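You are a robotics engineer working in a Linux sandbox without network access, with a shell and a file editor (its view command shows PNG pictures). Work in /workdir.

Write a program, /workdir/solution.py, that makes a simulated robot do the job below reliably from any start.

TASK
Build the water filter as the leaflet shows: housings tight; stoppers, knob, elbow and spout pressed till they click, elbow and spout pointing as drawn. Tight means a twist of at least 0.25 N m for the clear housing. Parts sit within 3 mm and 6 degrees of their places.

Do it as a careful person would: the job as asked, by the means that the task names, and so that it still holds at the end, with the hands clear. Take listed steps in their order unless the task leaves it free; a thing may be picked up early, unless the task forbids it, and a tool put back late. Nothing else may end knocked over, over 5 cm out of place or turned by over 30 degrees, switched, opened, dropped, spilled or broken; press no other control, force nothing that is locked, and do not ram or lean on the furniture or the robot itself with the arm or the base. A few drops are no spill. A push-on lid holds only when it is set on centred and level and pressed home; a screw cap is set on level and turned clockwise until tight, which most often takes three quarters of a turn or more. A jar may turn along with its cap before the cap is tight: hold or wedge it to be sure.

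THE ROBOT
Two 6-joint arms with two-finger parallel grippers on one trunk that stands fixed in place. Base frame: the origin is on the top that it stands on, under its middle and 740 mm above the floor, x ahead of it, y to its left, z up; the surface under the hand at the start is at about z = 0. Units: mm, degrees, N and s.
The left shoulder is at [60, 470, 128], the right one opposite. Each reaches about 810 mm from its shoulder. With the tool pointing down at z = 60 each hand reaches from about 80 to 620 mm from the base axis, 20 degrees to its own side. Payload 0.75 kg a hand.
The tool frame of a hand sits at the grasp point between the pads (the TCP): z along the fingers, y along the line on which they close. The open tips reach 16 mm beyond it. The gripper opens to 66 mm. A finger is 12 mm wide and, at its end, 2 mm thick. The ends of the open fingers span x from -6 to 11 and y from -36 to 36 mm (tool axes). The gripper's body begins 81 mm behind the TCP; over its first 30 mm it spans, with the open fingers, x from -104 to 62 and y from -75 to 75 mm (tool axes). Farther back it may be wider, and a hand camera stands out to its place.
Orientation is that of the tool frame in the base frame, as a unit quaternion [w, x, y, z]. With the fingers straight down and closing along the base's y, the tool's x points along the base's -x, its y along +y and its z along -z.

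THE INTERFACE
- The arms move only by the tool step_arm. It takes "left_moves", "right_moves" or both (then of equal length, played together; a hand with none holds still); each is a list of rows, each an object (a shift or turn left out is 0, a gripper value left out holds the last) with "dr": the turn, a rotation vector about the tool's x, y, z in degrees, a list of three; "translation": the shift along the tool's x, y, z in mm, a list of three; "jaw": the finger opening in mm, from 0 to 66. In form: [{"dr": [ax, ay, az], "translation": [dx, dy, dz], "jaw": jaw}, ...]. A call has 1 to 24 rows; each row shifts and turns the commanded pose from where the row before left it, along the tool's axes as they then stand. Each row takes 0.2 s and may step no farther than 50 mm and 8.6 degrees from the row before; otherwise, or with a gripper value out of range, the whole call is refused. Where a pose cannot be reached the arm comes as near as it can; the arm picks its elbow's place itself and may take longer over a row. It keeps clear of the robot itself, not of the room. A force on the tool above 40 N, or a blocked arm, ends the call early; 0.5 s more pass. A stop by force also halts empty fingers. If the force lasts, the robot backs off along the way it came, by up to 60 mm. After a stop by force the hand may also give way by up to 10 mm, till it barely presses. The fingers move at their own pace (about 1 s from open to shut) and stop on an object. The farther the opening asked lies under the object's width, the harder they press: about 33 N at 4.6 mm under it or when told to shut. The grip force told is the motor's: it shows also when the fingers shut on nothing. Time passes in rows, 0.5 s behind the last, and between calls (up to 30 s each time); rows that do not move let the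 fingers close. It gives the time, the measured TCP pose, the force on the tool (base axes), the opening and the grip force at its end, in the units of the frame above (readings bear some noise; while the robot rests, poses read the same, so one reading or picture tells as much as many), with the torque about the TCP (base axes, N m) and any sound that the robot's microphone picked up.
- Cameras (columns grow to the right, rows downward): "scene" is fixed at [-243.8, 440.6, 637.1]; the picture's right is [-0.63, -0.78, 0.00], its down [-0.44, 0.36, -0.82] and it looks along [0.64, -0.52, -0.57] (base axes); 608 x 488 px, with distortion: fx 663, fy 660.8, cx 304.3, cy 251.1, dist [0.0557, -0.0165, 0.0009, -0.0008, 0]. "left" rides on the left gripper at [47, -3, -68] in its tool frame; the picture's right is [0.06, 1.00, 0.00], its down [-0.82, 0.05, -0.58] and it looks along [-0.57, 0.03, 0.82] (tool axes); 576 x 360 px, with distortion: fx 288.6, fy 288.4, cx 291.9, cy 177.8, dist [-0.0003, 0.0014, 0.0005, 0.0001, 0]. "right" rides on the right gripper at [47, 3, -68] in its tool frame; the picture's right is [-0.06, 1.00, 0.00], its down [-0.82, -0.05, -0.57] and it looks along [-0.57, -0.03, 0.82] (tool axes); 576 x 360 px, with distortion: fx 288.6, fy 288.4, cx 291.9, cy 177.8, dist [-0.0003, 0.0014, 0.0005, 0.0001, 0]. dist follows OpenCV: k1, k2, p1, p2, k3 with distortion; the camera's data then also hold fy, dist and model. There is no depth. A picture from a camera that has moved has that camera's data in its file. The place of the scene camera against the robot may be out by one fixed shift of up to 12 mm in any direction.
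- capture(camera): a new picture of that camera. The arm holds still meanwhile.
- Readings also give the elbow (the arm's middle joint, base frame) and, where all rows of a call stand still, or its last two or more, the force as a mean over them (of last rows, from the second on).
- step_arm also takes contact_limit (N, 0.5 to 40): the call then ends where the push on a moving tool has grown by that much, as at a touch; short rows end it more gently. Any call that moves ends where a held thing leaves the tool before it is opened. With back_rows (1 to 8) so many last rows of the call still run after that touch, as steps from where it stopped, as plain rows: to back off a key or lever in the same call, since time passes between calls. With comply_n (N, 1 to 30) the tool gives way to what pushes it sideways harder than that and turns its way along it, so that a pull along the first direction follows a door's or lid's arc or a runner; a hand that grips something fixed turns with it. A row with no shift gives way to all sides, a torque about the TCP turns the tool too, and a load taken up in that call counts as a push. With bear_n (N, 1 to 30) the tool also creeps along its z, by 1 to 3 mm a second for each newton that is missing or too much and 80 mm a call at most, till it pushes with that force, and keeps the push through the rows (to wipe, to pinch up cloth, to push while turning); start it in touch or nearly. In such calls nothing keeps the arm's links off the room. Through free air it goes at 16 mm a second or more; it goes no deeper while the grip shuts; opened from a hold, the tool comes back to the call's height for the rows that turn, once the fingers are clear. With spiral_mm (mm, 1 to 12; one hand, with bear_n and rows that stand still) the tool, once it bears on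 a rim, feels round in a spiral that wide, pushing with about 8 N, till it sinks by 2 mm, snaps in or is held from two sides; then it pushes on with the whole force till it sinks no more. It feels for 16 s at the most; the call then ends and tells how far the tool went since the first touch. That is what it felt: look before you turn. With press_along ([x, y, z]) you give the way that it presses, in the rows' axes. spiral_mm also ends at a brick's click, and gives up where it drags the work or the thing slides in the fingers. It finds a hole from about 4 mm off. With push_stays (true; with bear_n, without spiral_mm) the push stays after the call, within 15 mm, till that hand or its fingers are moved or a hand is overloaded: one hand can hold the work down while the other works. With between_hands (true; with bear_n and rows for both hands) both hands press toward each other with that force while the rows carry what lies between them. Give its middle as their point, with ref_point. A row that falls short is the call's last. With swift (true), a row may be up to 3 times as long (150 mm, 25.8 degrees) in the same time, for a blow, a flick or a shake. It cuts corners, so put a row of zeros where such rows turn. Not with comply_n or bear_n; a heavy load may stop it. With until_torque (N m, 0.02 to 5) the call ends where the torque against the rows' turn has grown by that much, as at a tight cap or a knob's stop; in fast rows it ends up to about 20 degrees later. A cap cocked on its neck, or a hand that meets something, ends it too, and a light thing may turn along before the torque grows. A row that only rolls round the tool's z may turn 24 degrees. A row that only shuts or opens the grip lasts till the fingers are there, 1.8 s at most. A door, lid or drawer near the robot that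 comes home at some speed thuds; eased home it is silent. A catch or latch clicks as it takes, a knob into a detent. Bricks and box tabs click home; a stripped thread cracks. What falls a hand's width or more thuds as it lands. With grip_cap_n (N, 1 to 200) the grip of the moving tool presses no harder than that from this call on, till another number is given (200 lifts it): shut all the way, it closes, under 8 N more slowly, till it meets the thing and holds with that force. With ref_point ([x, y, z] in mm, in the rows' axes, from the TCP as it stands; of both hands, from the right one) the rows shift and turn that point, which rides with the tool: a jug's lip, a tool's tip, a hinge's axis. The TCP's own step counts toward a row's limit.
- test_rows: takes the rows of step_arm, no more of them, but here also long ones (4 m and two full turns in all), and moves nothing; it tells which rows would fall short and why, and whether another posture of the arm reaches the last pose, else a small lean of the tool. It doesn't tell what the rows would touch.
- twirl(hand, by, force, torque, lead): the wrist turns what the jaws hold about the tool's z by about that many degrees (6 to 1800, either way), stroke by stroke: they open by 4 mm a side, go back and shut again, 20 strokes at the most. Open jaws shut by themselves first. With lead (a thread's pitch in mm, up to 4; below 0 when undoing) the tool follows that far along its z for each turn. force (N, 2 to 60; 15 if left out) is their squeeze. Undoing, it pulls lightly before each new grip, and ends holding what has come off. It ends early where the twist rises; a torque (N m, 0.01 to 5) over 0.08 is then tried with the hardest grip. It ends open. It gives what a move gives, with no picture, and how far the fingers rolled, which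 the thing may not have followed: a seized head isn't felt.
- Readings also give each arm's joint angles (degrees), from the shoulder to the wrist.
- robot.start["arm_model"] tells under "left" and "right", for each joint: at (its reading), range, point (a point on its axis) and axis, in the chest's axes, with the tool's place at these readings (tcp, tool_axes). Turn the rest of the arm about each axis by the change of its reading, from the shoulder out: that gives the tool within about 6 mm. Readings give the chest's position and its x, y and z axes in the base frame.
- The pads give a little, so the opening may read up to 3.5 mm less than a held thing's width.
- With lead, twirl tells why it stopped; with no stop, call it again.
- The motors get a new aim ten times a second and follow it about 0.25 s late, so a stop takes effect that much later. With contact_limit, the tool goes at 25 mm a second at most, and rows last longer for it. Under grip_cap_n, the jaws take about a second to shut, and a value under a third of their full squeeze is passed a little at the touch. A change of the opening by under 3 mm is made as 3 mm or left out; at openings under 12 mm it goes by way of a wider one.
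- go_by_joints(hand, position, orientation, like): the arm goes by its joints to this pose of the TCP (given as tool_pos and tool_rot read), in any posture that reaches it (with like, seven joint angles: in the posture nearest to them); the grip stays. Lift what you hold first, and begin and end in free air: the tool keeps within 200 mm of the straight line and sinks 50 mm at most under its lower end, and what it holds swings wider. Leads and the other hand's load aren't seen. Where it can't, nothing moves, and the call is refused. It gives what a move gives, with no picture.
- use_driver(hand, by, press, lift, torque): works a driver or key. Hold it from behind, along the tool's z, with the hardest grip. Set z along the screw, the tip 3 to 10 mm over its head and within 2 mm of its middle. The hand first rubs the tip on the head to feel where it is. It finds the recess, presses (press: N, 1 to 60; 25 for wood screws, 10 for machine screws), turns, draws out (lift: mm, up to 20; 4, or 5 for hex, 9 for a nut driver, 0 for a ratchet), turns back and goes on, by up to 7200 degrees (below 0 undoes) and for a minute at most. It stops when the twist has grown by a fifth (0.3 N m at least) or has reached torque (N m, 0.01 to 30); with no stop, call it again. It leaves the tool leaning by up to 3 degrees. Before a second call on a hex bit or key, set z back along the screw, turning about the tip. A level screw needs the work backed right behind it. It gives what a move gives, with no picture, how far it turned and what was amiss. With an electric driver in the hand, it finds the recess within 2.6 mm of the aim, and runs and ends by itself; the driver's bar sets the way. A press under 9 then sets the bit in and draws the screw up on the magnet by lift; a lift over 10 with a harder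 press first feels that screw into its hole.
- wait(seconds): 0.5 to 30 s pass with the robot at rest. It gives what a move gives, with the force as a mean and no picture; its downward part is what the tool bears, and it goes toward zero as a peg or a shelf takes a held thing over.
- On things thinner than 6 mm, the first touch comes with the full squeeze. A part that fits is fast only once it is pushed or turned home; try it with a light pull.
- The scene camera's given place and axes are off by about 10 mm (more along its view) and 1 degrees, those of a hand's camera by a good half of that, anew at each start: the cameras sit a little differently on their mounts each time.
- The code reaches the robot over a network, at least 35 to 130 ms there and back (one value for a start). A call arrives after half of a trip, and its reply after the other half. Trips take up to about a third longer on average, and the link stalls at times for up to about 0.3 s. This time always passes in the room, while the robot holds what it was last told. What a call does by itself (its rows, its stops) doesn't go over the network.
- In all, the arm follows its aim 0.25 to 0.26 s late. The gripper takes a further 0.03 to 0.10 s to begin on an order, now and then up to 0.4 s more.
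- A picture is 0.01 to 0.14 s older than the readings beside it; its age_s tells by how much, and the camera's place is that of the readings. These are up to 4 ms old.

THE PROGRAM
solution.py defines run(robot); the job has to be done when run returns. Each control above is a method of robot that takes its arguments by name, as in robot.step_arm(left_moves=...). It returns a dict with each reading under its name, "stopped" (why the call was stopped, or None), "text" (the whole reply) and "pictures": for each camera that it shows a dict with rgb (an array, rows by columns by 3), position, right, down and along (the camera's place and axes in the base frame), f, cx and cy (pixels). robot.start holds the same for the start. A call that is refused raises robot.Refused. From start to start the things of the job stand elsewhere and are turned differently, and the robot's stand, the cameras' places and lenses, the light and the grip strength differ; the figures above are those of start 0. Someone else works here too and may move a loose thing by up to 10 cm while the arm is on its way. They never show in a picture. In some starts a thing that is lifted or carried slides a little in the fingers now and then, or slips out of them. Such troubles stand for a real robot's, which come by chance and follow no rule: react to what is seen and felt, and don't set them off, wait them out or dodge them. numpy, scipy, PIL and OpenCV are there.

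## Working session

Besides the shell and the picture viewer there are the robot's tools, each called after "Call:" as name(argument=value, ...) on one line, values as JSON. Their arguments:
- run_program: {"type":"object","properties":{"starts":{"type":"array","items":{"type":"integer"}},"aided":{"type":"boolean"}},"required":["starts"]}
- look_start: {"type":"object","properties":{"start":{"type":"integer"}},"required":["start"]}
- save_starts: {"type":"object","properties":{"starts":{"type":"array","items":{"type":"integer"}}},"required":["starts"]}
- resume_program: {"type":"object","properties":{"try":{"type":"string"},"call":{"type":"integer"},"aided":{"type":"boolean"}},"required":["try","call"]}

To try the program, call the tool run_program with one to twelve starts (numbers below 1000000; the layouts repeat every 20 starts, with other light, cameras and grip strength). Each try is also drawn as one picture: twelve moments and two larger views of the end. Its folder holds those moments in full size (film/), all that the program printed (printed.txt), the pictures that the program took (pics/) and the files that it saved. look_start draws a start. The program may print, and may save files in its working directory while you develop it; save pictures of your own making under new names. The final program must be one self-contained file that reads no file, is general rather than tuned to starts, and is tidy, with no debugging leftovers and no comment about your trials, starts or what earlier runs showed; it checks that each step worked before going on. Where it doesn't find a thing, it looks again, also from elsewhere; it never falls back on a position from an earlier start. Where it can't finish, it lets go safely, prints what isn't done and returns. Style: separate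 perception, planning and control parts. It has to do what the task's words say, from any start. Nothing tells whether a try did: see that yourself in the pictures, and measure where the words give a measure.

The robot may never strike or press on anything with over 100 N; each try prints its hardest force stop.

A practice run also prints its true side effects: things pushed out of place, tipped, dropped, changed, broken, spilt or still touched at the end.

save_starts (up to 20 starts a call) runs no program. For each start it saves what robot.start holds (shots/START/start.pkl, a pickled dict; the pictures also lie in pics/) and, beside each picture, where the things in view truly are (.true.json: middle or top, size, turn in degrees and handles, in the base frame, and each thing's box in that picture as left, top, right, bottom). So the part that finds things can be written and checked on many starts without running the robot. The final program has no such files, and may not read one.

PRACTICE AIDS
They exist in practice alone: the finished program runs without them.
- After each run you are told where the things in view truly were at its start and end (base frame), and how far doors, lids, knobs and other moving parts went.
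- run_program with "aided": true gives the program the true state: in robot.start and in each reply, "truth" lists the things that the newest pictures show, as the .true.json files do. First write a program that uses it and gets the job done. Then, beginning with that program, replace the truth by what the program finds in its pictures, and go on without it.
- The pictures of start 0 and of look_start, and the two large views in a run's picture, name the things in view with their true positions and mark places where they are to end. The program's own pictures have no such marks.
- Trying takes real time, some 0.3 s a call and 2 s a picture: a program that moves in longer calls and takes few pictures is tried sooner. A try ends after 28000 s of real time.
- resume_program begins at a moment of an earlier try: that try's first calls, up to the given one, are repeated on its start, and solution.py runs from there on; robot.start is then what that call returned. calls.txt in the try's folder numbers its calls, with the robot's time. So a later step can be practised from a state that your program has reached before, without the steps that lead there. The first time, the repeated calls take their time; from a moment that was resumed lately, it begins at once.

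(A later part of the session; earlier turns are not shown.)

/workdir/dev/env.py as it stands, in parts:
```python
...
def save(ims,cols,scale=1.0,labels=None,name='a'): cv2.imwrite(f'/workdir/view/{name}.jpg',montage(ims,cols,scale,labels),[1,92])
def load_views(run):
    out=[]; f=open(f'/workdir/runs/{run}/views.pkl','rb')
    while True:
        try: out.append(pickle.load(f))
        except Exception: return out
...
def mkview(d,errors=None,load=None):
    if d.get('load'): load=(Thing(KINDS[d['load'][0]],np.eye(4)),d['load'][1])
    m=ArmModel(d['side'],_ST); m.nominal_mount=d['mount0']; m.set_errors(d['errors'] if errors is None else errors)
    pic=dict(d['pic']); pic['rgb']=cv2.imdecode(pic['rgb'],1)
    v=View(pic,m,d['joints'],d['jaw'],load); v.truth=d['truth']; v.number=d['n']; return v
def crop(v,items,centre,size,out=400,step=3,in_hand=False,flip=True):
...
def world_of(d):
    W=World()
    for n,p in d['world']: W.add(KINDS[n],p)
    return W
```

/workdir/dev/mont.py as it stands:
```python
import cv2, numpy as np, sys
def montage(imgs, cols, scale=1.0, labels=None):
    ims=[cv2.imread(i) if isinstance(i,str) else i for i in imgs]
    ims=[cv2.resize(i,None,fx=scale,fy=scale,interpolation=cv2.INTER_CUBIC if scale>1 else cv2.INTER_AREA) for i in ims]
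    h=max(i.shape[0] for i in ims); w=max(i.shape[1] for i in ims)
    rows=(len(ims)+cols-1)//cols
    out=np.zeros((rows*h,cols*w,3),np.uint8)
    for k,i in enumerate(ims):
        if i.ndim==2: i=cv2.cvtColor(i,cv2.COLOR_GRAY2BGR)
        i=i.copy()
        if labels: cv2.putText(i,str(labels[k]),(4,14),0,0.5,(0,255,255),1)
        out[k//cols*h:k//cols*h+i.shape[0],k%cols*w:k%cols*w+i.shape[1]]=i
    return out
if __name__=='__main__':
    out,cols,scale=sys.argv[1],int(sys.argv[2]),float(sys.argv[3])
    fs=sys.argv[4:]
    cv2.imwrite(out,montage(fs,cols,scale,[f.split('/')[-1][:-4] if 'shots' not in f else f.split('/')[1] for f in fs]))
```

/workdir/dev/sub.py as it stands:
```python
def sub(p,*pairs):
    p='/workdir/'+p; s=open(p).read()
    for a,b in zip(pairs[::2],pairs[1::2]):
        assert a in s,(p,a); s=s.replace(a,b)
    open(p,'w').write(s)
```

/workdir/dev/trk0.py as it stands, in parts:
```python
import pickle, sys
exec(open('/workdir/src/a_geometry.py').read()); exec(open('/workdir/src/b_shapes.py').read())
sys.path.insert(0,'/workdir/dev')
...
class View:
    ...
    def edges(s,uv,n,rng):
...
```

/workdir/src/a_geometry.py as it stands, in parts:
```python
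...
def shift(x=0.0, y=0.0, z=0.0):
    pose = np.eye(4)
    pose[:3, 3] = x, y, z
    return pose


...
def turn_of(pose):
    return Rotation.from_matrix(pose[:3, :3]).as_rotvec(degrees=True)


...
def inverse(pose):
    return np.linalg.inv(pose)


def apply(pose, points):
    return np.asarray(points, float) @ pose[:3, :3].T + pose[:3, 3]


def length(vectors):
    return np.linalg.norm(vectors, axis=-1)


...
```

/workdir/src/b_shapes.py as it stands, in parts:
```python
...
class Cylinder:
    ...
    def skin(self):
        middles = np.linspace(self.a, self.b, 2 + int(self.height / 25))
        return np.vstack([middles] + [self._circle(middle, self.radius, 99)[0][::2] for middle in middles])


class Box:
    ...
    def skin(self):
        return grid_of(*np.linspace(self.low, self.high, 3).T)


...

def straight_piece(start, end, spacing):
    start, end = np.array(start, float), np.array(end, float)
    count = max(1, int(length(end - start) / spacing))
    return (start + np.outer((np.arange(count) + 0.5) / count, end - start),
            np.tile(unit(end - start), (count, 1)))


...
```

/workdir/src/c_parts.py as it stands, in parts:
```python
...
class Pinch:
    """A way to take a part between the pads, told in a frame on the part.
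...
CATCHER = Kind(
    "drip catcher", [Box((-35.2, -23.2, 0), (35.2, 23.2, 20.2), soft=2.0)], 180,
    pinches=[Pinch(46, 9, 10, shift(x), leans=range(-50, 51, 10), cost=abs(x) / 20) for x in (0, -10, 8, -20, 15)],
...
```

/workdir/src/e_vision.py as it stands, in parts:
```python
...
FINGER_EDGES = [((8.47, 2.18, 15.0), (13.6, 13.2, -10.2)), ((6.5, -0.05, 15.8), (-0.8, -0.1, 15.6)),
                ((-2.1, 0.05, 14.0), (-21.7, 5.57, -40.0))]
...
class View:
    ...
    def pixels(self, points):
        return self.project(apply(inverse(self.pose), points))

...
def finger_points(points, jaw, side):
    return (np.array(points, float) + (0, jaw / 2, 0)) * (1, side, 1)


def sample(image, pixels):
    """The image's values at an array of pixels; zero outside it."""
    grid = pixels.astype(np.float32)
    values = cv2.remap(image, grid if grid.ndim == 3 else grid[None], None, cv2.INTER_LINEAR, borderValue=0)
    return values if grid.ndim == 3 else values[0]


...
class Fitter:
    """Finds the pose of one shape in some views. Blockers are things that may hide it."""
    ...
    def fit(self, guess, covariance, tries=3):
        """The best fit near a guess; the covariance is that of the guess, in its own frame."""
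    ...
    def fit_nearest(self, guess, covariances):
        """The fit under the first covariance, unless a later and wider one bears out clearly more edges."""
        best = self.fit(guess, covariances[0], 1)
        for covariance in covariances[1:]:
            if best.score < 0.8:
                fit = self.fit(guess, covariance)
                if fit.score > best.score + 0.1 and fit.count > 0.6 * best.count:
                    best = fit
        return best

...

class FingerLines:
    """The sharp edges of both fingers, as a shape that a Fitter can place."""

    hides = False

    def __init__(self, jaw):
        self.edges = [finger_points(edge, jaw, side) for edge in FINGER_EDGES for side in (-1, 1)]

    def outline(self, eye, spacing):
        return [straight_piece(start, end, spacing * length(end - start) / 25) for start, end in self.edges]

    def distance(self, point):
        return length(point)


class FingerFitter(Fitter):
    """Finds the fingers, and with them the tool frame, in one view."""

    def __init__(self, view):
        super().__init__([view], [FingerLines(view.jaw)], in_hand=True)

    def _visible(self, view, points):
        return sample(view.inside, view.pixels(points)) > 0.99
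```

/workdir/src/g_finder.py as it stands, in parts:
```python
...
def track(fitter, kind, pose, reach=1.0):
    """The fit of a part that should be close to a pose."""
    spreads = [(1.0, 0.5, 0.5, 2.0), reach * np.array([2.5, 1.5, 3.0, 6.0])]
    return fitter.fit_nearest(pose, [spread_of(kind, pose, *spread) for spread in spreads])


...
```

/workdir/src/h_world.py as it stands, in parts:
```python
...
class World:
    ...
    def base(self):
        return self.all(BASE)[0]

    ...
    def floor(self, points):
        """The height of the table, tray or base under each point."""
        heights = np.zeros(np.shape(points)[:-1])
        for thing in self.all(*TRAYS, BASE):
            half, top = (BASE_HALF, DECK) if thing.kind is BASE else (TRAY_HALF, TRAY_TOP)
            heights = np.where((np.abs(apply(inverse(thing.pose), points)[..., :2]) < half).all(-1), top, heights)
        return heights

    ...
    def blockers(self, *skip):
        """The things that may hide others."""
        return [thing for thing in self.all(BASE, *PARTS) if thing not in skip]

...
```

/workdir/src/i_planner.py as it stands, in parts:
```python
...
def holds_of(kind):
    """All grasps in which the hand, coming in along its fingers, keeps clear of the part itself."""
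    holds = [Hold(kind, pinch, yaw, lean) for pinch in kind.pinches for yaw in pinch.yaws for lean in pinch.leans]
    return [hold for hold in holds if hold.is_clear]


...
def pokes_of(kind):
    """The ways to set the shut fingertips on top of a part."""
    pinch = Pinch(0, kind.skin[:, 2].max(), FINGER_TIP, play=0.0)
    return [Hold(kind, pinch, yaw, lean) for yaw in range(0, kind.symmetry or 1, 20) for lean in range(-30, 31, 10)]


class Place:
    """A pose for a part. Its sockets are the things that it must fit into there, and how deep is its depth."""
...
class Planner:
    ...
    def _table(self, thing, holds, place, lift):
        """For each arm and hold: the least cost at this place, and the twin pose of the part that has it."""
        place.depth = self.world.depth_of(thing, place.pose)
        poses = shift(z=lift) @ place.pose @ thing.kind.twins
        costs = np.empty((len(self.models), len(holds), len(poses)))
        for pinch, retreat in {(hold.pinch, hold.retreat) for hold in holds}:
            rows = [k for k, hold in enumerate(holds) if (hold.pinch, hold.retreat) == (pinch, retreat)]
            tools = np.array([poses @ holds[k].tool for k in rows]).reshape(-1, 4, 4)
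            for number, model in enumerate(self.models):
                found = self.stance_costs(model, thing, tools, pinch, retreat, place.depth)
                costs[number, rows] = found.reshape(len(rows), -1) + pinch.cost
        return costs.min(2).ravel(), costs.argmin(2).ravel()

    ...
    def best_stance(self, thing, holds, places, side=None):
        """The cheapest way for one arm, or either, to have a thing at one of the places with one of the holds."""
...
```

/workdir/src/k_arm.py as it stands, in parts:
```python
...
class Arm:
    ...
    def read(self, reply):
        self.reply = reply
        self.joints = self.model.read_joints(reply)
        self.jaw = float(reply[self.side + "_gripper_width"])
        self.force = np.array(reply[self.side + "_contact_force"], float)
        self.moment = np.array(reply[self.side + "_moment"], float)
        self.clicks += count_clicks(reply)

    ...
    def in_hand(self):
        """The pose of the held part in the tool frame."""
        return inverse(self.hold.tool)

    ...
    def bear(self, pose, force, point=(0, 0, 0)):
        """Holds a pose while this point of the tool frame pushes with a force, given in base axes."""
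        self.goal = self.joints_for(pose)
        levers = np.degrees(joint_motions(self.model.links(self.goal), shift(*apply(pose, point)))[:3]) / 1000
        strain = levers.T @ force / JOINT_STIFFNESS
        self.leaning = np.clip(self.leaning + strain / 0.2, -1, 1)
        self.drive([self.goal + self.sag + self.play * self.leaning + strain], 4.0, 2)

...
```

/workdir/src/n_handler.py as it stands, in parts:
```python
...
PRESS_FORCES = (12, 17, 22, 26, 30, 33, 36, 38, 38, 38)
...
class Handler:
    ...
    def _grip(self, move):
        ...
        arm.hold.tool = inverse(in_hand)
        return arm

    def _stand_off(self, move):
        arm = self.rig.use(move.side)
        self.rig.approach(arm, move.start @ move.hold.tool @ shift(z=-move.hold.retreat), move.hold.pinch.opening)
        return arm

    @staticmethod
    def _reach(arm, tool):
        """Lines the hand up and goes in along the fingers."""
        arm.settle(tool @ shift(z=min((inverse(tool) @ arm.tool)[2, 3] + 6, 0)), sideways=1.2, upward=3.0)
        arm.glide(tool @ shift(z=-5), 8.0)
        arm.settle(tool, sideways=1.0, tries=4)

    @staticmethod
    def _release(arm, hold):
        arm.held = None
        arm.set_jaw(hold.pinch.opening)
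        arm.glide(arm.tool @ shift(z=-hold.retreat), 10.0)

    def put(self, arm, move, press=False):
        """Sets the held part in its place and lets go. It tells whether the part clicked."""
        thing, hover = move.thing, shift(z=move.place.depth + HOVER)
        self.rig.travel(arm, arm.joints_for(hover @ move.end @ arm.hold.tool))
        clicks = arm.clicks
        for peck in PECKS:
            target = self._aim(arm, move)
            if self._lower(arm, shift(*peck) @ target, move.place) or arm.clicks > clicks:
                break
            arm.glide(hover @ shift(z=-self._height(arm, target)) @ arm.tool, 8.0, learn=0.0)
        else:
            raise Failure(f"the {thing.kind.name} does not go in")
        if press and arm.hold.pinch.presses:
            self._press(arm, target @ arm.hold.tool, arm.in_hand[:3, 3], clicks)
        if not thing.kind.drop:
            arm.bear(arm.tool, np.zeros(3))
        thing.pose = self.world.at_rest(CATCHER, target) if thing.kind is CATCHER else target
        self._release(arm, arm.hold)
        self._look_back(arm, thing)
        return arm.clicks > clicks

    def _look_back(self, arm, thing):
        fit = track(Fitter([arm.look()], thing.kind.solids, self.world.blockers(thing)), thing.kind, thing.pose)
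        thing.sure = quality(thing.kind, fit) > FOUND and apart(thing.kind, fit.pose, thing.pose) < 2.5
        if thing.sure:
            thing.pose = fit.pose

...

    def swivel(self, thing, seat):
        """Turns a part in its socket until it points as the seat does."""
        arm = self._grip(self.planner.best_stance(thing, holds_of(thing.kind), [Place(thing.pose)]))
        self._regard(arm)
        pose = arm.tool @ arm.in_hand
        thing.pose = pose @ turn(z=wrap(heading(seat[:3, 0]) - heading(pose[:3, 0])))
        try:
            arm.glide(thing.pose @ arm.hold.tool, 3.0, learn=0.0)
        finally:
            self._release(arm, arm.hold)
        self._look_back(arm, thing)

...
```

View /workdir/view/a.jpg

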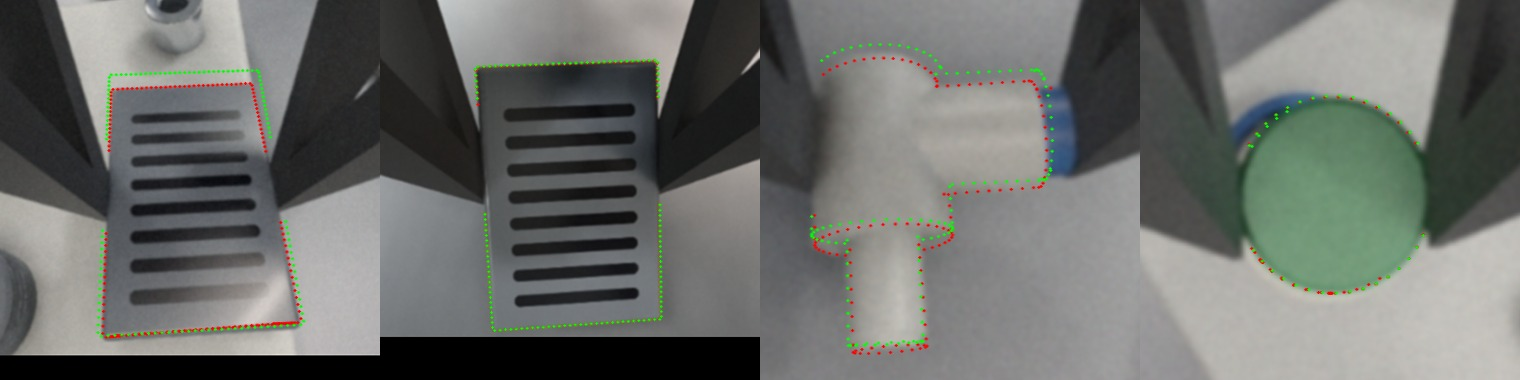

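```bash
cd /workdir && python3 - <<'E'
exec(open('/workdir/dev/sub.py').read())
sub('src/e_vision.py',"if fit.score > best.score + 0.1 and fit.count > 0.6 * best.count:","if fit.score > best.score + 0.1 and fit.score * fit.count > best.score * best.count + 12:")
sub('src/i_planner.py','''    """The ways to set the shut fingertips on top of a part."""
    pinch = Pinch(0, kind.skin[:, 2].max(), FINGER_TIP, play=0.0)
''','''    """The ways to hold the shut fingertips just over the top of a part, or over the spout's collar."""
    if kind is SPOUT:
        return [hold for hold in holds_of(kind) if hold.pinch.presses]
    pinch = Pinch(0, kind.skin[:, 2].max() + 4, FINGER_TIP, play=0.0)
''')
s=open('src/n_handler.py').read()
a=s.index('    @staticmethod\n    def _press'); b=s.index('    def swivel')
s=s[:a]+'''    @staticmethod
    def _press(arm, tool, clicks):
        """Pushes straight down the part's axis, harder and harder, until there is a click."""
        foot = arm.in_hand[:3, 3]
        start = apply(arm.tool, foot)
        for force in PRESS_FORCES:
            sunk = start[2] - apply(arm.tool, foot)[2]
            if arm.clicks > clicks or sunk > 18 or length(arm.force) > 34:
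                break
            with contextlib.suppress(Stopped):
                arm.bear(shift(*(start - sunk * UP - apply(tool, foot))) @ tool, -force * UP, foot)

    def poke(self, thing):
        """Presses a seated part home with the fingertips. It tells whether the part clicked."""
        arm = self._grip(self.planner.best_stance(thing, pokes_of(thing.kind), [Place(thing.pose)]))
        clicks, arm.held = arm.clicks, None
        self._press(arm, arm.tool, clicks)
        arm.bear(arm.tool, np.zeros(3))
        self._release(arm, arm.hold)
        self._look_back(arm, thing)
        return arm.clicks > clicks

'''+s[b:]
s=s.replace("self._press(arm, target @ arm.hold.tool, arm.in_hand[:3, 3], clicks)","self._press(arm, target @ arm.hold.tool, clicks)")
open('src/n_handler.py','w').write(s)
E
cat > /tmp/t.py <<'E'
exec(open('/workdir/dev/env.py').read())
ims=[]
for run,n in (('029_start1',29),('029_start0',28),('029_start0',22)):
    d=load_views(run)[n]; v=mkview(d); W=world_of(d); t=W.all(CATCHER)[0]
    for hide in (0,1):
        for s in BASE.solids[-8:]: s.hides=hide
        f=track(Fitter([v],CATCHER.solids,W.blockers(t)),CATCHER,t.pose); print(hide,f.score,f.count,f.pose[:3,3]-t.pose[:3,3],turn_of(f.pose@inverse(t.pose)))
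    ims.append(crop(v,[(CATCHER.solids,f.pose),(CATCHER.solids,t.pose,(0,255,0)),(BASE.solids,W.base.pose,(255,0,0))],t.middle,120,500,5))
save(ims,4)
E
python3 /tmp/t.py
```

```text
0 0.8087046375367543 166 [-0.24 -0.86  1.63] [-0.27  0.05  0.04]
1 0.8087046375367543 166 [-0.24 -0.86  1.63] [-0.27  0.05  0.04]
0 0.9338053714714009 150 [-1.24 -1.03  1.84] [ 0.01 -0.11 -0.29]
1 0.9338053714714009 150 [-1.24 -1.03  1.84] [ 0.01 -0.11 -0.29]
0 0.7775915175304875 218 [-0.04 -2.8  -3.94] [0.2  0.59 5.62]
1 0.7775915175304875 218 [-0.04 -2.8  -3.94] [0.2  0.59 5.62]
```

View /workdir/view/a.jpg

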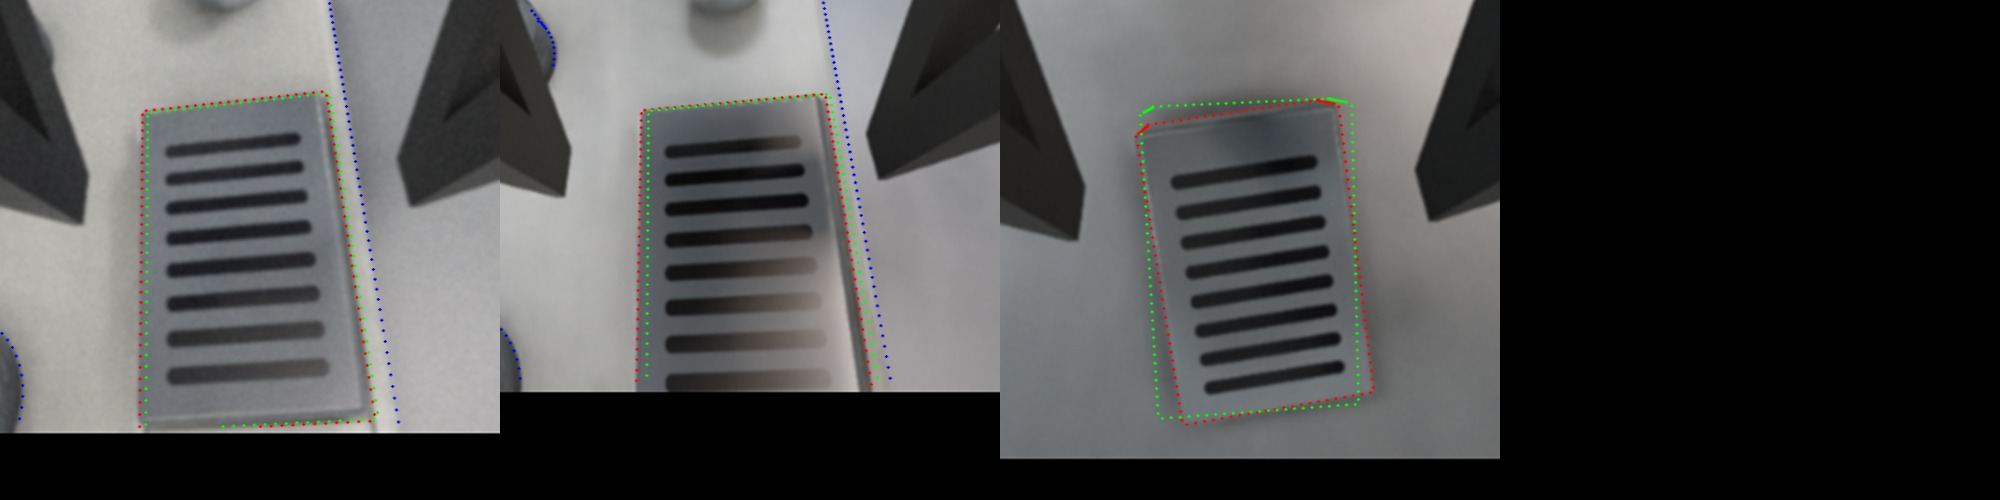

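```bash
cd /workdir && python3 - <<'E'
exec(open('/workdir/dev/sub.py').read())
sub('src/b_shapes.py','''def straight_piece(start, end, spacing):''','''class Lines:
    """Straight edges that hide nothing, such as marks on a face."""

    hides = False

    def __init__(self, edges):
        self.edges = np.array(edges, float)

    def outline(self, eye, spacing):
        return [straight_piece(start, end, spacing * length(end - start) / 25) for start, end in self.edges]

    def distance(self, points):
        return length(points - self.edges[0, 0])

    def skin(self):
        return self.edges[0]


def straight_piece(start, end, spacing):''')
s=open('src/e_vision.py').read()
a=s.index('class FingerLines'); b=s.index('class FingerFitter')
s=s[:a]+s[b:]
s=s.replace("        super().__init__([view], [FingerLines(view.jaw)], in_hand=True)","        edges = [finger_points(edge, view.jaw, side) for edge in FINGER_EDGES for side in (-1, 1)]\n        super().__init__([view], [Lines(edges)], in_hand=True)")
open('src/e_vision.py','w').write(s)
exec(open('/workdir/dev/env.py').read())
for run,n in (('029_start1',27),('029_start0',20),('028_start1',35)):
    d=load_views(run)[n]; v=mkview(d); W=world_of(d); t=W.all(CATCHER)[0]
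    f=track(Fitter([v],CATCHER.solids,W.blockers(t)),CATCHER,t.pose)
    for ax,o in ((0,0),(1,0)):
        u=np.arange(-40,40,.1); P=np.zeros((len(u),3)); P[:,ax]=u; P[:,2]=20.1
        g=sample(v.image,v.pixels(apply(f.pose,P))).mean(1); g=np.abs(np.gradient(cv2.GaussianBlur(g[None],(0,0),3)[0]))
        print(ax,[round(u[i],1) for i in range(1,len(u)-1) if g[i]>0.8 and g[i]>=g[i-1] and g[i]>g[i+1]].__repr__().replace('np.float64',''))
E
```

```text
0 [(-34.3), (-24.2), (-21.3), (-17.3), (-14.3), (-10.3), (-7.3), (-3.3), (-0.2), (3.7), (6.9), (10.8), (13.9), (17.8), (21.0), (24.8), (28.1), (33.3), (34.1), (35.1), (38.0)]
1 [(-37.6), (-35.3), (-32.6), (-30.7), (-26.9), (-25.2), (-23.3), (-16.1), (15.9), (22.5)]
0 [(-38.8), (-36.3), (-35.3), (-34.2), (-24.5), (-21.2), (-17.4), (-14.1), (-10.4), (-7.1), (-3.4), (0.0), (3.6), (7.0), (10.6), (14.0), (20.9), (24.8), (26.6), (33.3), (34.4), (38.4)]
1 [(-29.7), (-22.9), (-21.6), (-15.6), (16.2), (22.7)]
0 [(-36.8), (-24.1), (-20.9), (-17.0), (-13.9), (-9.9), (-6.9), (-2.9), (0.1), (4.1), (7.2), (11.1), (14.2), (18.1), (21.3), (25.2), (28.4), (33.7), (34.7), (35.7)]
1 [(-28.5), (-22.6), (-16.2), (16.3), (22.6)]
```

```bash
cd /workdir && cat > /tmp/t.py <<'E'
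exec(open('/workdir/dev/env.py').read())
np.set_printoptions(precision=1)
L=lambda xs:[Lines([((x,-13,20.3),(x,13,20.3)) for x in xs])]
for run,n in (('029_start1',29),('029_start0',28),('029_start0',22),('029_start0',26),('029_start1',27),('028_start1',38)):
    d=load_views(run)[n]; v=mkview(d); W=world_of(d); t=W.all(CATCHER)[0]; out=[]
    for S in ([],L((-21.1,0,21.1)),L((-21.1,-14.05,0,14.05,21.1))):
        f=track(Fitter([v],CATCHER.solids+S,W.blockers(t)),CATCHER,t.pose); out+=[f'{f.score:.2f}',(f.pose-t.pose)[:2,3],round(f.pose[2,3],1),turn_of(f.pose@inverse(t.pose)),'|']
    print(*out)
E
python3 /tmp/t.py
```

```text
0.81 [-0.2 -0.9] 33.6 [-0.3  0.   0. ] | 0.79 [-1.6 -1.3] 31.4 [ 0.2 -0.2  0.1] | 0.82 [-1.7 -1.3] 31.3 [ 0.2 -0.2  0.1] |
0.93 [-1.2 -1. ] 33.8 [ 0.  -0.1 -0.3] | 0.79 [-1.4 -0.8] 33.3 [-0.8 -0.2 -0.1] | 0.77 [-1.2 -0. ] 31.7 [-0.  -0.3 -0.3] |
0.78 [-0.  -2.8] -3.9 [0.2 0.6 5.6] | 0.83 [-0.  -2.8] -4.0 [0.1 0.5 5.6] | 0.84 [-0.  -2.8] -4.0 [0.1 0.4 5.6] |
0.93 [-0.1 -0.4] -3.1 [-0.3 -0.1  0.2] | 0.94 [-0.1 -0.4] -3.1 [-0.4 -0.1  0.2] | 0.95 [-0.1 -0.4] -3.1 [-0.4 -0.1  0.2] |
0.82 [-0.3 -0.5] 4.1 [ 0.1 -0.1  0.6] | 0.86 [-0.2 -0.5] 4.2 [ 0.1 -0.4  0.6] | 0.88 [-0.2 -0.5] 4.3 [ 0.1 -0.4  0.6] |
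0.76 [0.7 0.1] 0.8 [ 0.3 -0.3 -0. ] | 0.81 [0.7 0.1] 1.0 [ 0.3 -0.4 -0. ] | 0.83 [0.7 0.1] 1.0 [ 0.2 -0.4 -0.1] |
```

```bash
cd /workdir && python3 - <<'E'
exec(open('/workdir/dev/sub.py').read())
sub('src/c_parts.py','''"drip catcher", [Box((-35.2, -23.2, 0), (35.2, 23.2, 20.2), soft=2.0)], 180,''','''"drip catcher", [Box((-35.2, -23.2, 0), (35.2, 23.2, 20.2), soft=2.0),
                     Lines([((x, -13, 20.3), (x, 13, 20.3)) for x in (-21.1, -14.05, 0, 14.05, 21.1)])], 180,''')
sub('src/i_planner.py',"""        poses = shift(z=lift) @ place.pose @ thing.kind.twins
""","""        skin = apply(place.pose, thing.kind.skin)
        sunk = np.clip(self.world.floor(skin.mean(0)) - skin[:, 2].min(), 0, 5)
        poses = shift(z=lift + sunk) @ place.pose @ thing.kind.twins
""")
E
stat -c '%y %n' runs/029_start0/log.txt runs/029_start1/log.txt runs/029_start0/calls.txt runs/029_start1/calls.txt; ls runs/029_start0; ls -l --time-style=full-iso runs/029_start1/pics | sed -n '2p;8p;$p'; ls -l --time-style=full-iso runs/029_start0/pics | sed -n '2p;8p;$p'; tail -1 runs/029_start0/log.txt; du -sh runs; df -h . | tail -1
```

```text
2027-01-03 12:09:56.715215478 +0000 runs/029_start0/log.txt
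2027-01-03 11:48:54.139162225 +0000 runs/029_start1/log.txt
1970-01-01 00:00:00.000000000 +0000 runs/029_start0/calls.txt
1970-01-01 00:00:00.000000000 +0000 runs/029_start1/calls.txt
calls.txt
film
film.png
log.txt
pics
printed.txt
snaps.pkl
solution.py
views.pkl
-rw-r--r-- 1 agent agent    272 1970-01-01 00:00:00.000000000 +0000 000_left.json
-rw-r--r-- 1 agent agent    274 1970-01-01 00:00:00.000000000 +0000 003_left.json
-rw-r--r-- 1 agent agent 311492 1970-01-01 00:00:00.000000000 +0000 299_right.png
-rw-r--r-- 1 agent agent    270 1970-01-01 00:00:00.000000000 +0000 000_left.json
-rw-r--r-- 1 agent agent    273 1970-01-01 00:00:00.000000000 +0000 003_left.json
-rw-r--r-- 1 agent agent 287615 1970-01-01 00:00:00.000000000 +0000 902_left.png
[844] END 1727s cpu 550s views 225
635M	runs
/dev/vda        252G  2.0G   80G   3% /
```

Call:
run_program(starts=[0,3,8], aided=true)

```text
start 0: the program ran to its end; ended at 565 s after 328 calls; force stops 0; side effects: none; picture: runs/030_start0/film.png
truly, at the start (base frame, mm): filter base middle [365.0, -134.0, 33.0], turned 110.0 degrees; seal ring middle [316.0, 274.0, 14.0], turned -90.0 degrees; sediment cartridge middle [493.0, 106.0, 49.0], turned -90.0 degrees; seal ring middle [316.0, 190.0, 14.0], turned -90.0 degrees; carbon cartridge middle [493.0, 274.0, 49.0], turned -90.0 degrees; seal ring middle [316.0, 106.0, 14.0], turned -90.0 degrees; ceramic cartridge middle [493.0, 190.0, 49.0], turned -90.0 degrees; drip catcher middle [354.0, -493.0, 14.0], turned -111.0 degrees; green stopper middle [413.0, 274.0, 13.0], turned -90.0 degrees; clear housing middle [496.0, -366.0, 72.0], turned -90.0 degrees; green stopper middle [379.0, 174.0, 13.0], turned -43.0 degrees; clear housing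 middle [496.0, -450.0, 72.0], turned -90.0 degrees; green stopper middle [402.0, 233.0, 13.0], turned 163.0 degrees; clear housing middle [496.0, -534.0, 72.0], turned -90.0 degrees; inlet elbow middle [384.0, -361.0, 12.0], turned 178.0 degrees; valve knob middle [313.0, -375.0, 13.0], turned -90.0 degrees
truly, at the end (base frame, mm): filter base middle [365.0, -134.0, 33.0], turned 110.0 degrees; seal ring middle [316.0, 274.0, 14.0], turned -90.0 degrees; sediment cartridge middle [493.0, 106.0, 49.0], turned -90.0 degrees; seal ring middle [316.0, 190.0, 14.0], turned -90.0 degrees; carbon cartridge middle [493.0, 274.0, 49.0], turned -90.0 degrees; seal ring middle [316.0, 106.0, 14.0], turned -90.0 degrees; ceramic cartridge middle [493.0, 190.0, 49.0], turned -90.0 degrees; drip catcher middle [397.0, -90.0, 42.0], turned 110.0 degrees; green stopper middle [413.0, 274.0, 13.0], turned -90.0 degrees; clear housing middle [496.0, -366.0, 72.0], turned -90.0 degrees; green stopper middle [379.0, 174.0, 13.0], turned -43.0 degrees; clear housing middle [496.0, -450.0, 72.0], turned -90.0 degrees; green stopper middle [402.0, 233.0, 13.0], turned 163.0 degrees; clear housing middle [496.0, -534.0, 72.0], turned -90.0 degrees; inlet elbow middle [449.0, -238.0, 52.0], turned 110.0 degrees; valve knob middle [424.0, -168.0, 46.0], turned -71.0 degrees

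start 3: the program ran to its end; ended at 677 s after 371 calls; force stops 0; side effects: none; picture: runs/030_start3/film.png
truly, at the start (base frame, mm): filter base middle [353.0, -4.0, 33.0], turned 169.0 degrees; seal ring middle [309.0, 391.0, 14.0], turned -90.0 degrees; sediment cartridge middle [485.0, 222.0, 49.0], turned -90.0 degrees; seal ring middle [309.0, 307.0, 14.0], turned -90.0 degrees; carbon cartridge middle [486.0, 390.0, 49.0], turned -90.0 degrees; seal ring middle [308.0, 223.0, 14.0], turned -90.0 degrees; ceramic cartridge middle [486.0, 306.0, 49.0], turned -90.0 degrees; drip catcher middle [323.0, -356.0, 14.0], turned 152.0 degrees; green stopper middle [406.0, 390.0, 13.0], turned -90.0 degrees; clear housing middle [493.0, -261.0, 72.0], turned -90.0 degrees; green stopper middle [415.0, 151.0, 9.0], turned -179.0 degrees; clear housing middle [494.0, -345.0, 72.0], turned -90.0 degrees; green stopper middle [384.0, 335.0, 13.0], turned 139.0 degrees; clear housing middle [494.0, -429.0, 72.0], turned -90.0 degrees; inlet elbow middle [415.0, -293.0, 12.0], turned -52.0 degrees; valve knob middle [352.0, -278.0, 13.0], turned 77.0 degrees
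truly, at the end (base frame, mm): filter base middle [353.0, -4.0, 33.0], turned 169.0 degrees; seal ring middle [309.0, 391.0, 14.0], turned -90.0 degrees; sediment cartridge middle [485.0, 222.0, 49.0], turned -90.0 degrees; seal ring middle [309.0, 307.0, 14.0], turned -90.0 degrees; carbon cartridge middle [486.0, 390.0, 49.0], turned -90.0 degrees; seal ring middle [308.0, 223.0, 14.0], turned -90.0 degrees; ceramic cartridge middle [486.0, 306.0, 49.0], turned -90.0 degrees; drip catcher middle [331.0, 45.0, 42.0], turned 169.0 degrees; green stopper middle [406.0, 390.0, 13.0], turned -90.0 degrees; clear housing middle [487.0, -260.0, 72.0], turned -89.0 degrees; green stopper middle [415.0, 151.0, 9.0], turned -179.0 degrees; clear housing middle [489.0, -344.0, 72.0], turned -89.0 degrees; green stopper middle [384.0, 335.0, 13.0], turned 139.0 degrees; clear housing middle [491.0, -428.0, 72.0], turned -89.0 degrees; inlet elbow middle [485.0, 14.0, 52.0], turned 168.0 degrees; valve knob middle [412.0, 29.0, 46.0], turned -9.0 degrees

start 8: the program ran to its end; ended at 674 s after 373 calls; force stops 0; side effects: none; picture: runs/030_start8/film.png
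truly, at the start (base frame, mm): filter base middle [320.0, -92.0, 33.0], turned 96.0 degrees; seal ring middle [316.0, 324.0, 14.0], turned -90.0 degrees; sediment cartridge middle [493.0, 156.0, 49.0], turned -90.0 degrees; seal ring middle [316.0, 240.0, 14.0], turned -90.0 degrees; carbon cartridge middle [493.0, 324.0, 49.0], turned -90.0 degrees; seal ring middle [316.0, 156.0, 14.0], turned -90.0 degrees; ceramic cartridge middle [493.0, 240.0, 49.0], turned -90.0 degrees; drip catcher middle [321.0, -421.0, 14.0], turned 69.0 degrees; green stopper middle [413.0, 324.0, 13.0], turned -90.0 degrees; clear housing middle [496.0, -316.0, 72.0], turned -90.0 degrees; green stopper middle [429.0, 273.0, 13.0], turned -175.0 degrees; clear housing middle [496.0, -400.0, 72.0], turned -90.0 degrees; green stopper middle [414.0, 119.0, 13.0], turned 113.0 degrees; clear housing middle [496.0, -484.0, 72.0], turned -90.0 degrees; inlet elbow middle [419.0, -305.0, 12.0], turned 77.0 degrees; valve knob middle [374.0, -305.0, 13.0], turned 161.0 degrees
truly, at the end (base frame, mm): filter base middle [319.0, -92.0, 33.0], turned 95.0 degrees; seal ring middle [316.0, 324.0, 14.0], turned -90.0 degrees; sediment cartridge middle [493.0, 156.0, 49.0], turned -90.0 degrees; seal ring middle [316.0, 240.0, 14.0], turned -90.0 degrees; carbon cartridge middle [493.0, 324.0, 49.0], turned -90.0 degrees; seal ring middle [316.0, 156.0, 14.0], turned -90.0 degrees; ceramic cartridge middle [493.0, 240.0, 49.0], turned -90.0 degrees; drip catcher middle [361.0, -58.0, 42.0], turned -85.0 degrees; green stopper middle [413.0, 324.0, 13.0], turned -90.0 degrees; clear housing middle [162.0, 104.0, 68.0], turned 19.0 degrees; green stopper middle [429.0, 273.0, 13.0], turned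 -175.0 degrees; clear housing middle [495.0, -401.0, 72.0], turned -90.0 degrees; green stopper middle [414.0, 119.0, 13.0], turned 113.0 degrees; clear housing middle [494.0, -485.0, 72.0], turned -90.0 degrees; inlet elbow middle [376.0, -214.0, 52.0], turned 98.0 degrees; valve knob middle [368.0, -139.0, 46.0], turned 46.0 degrees
```

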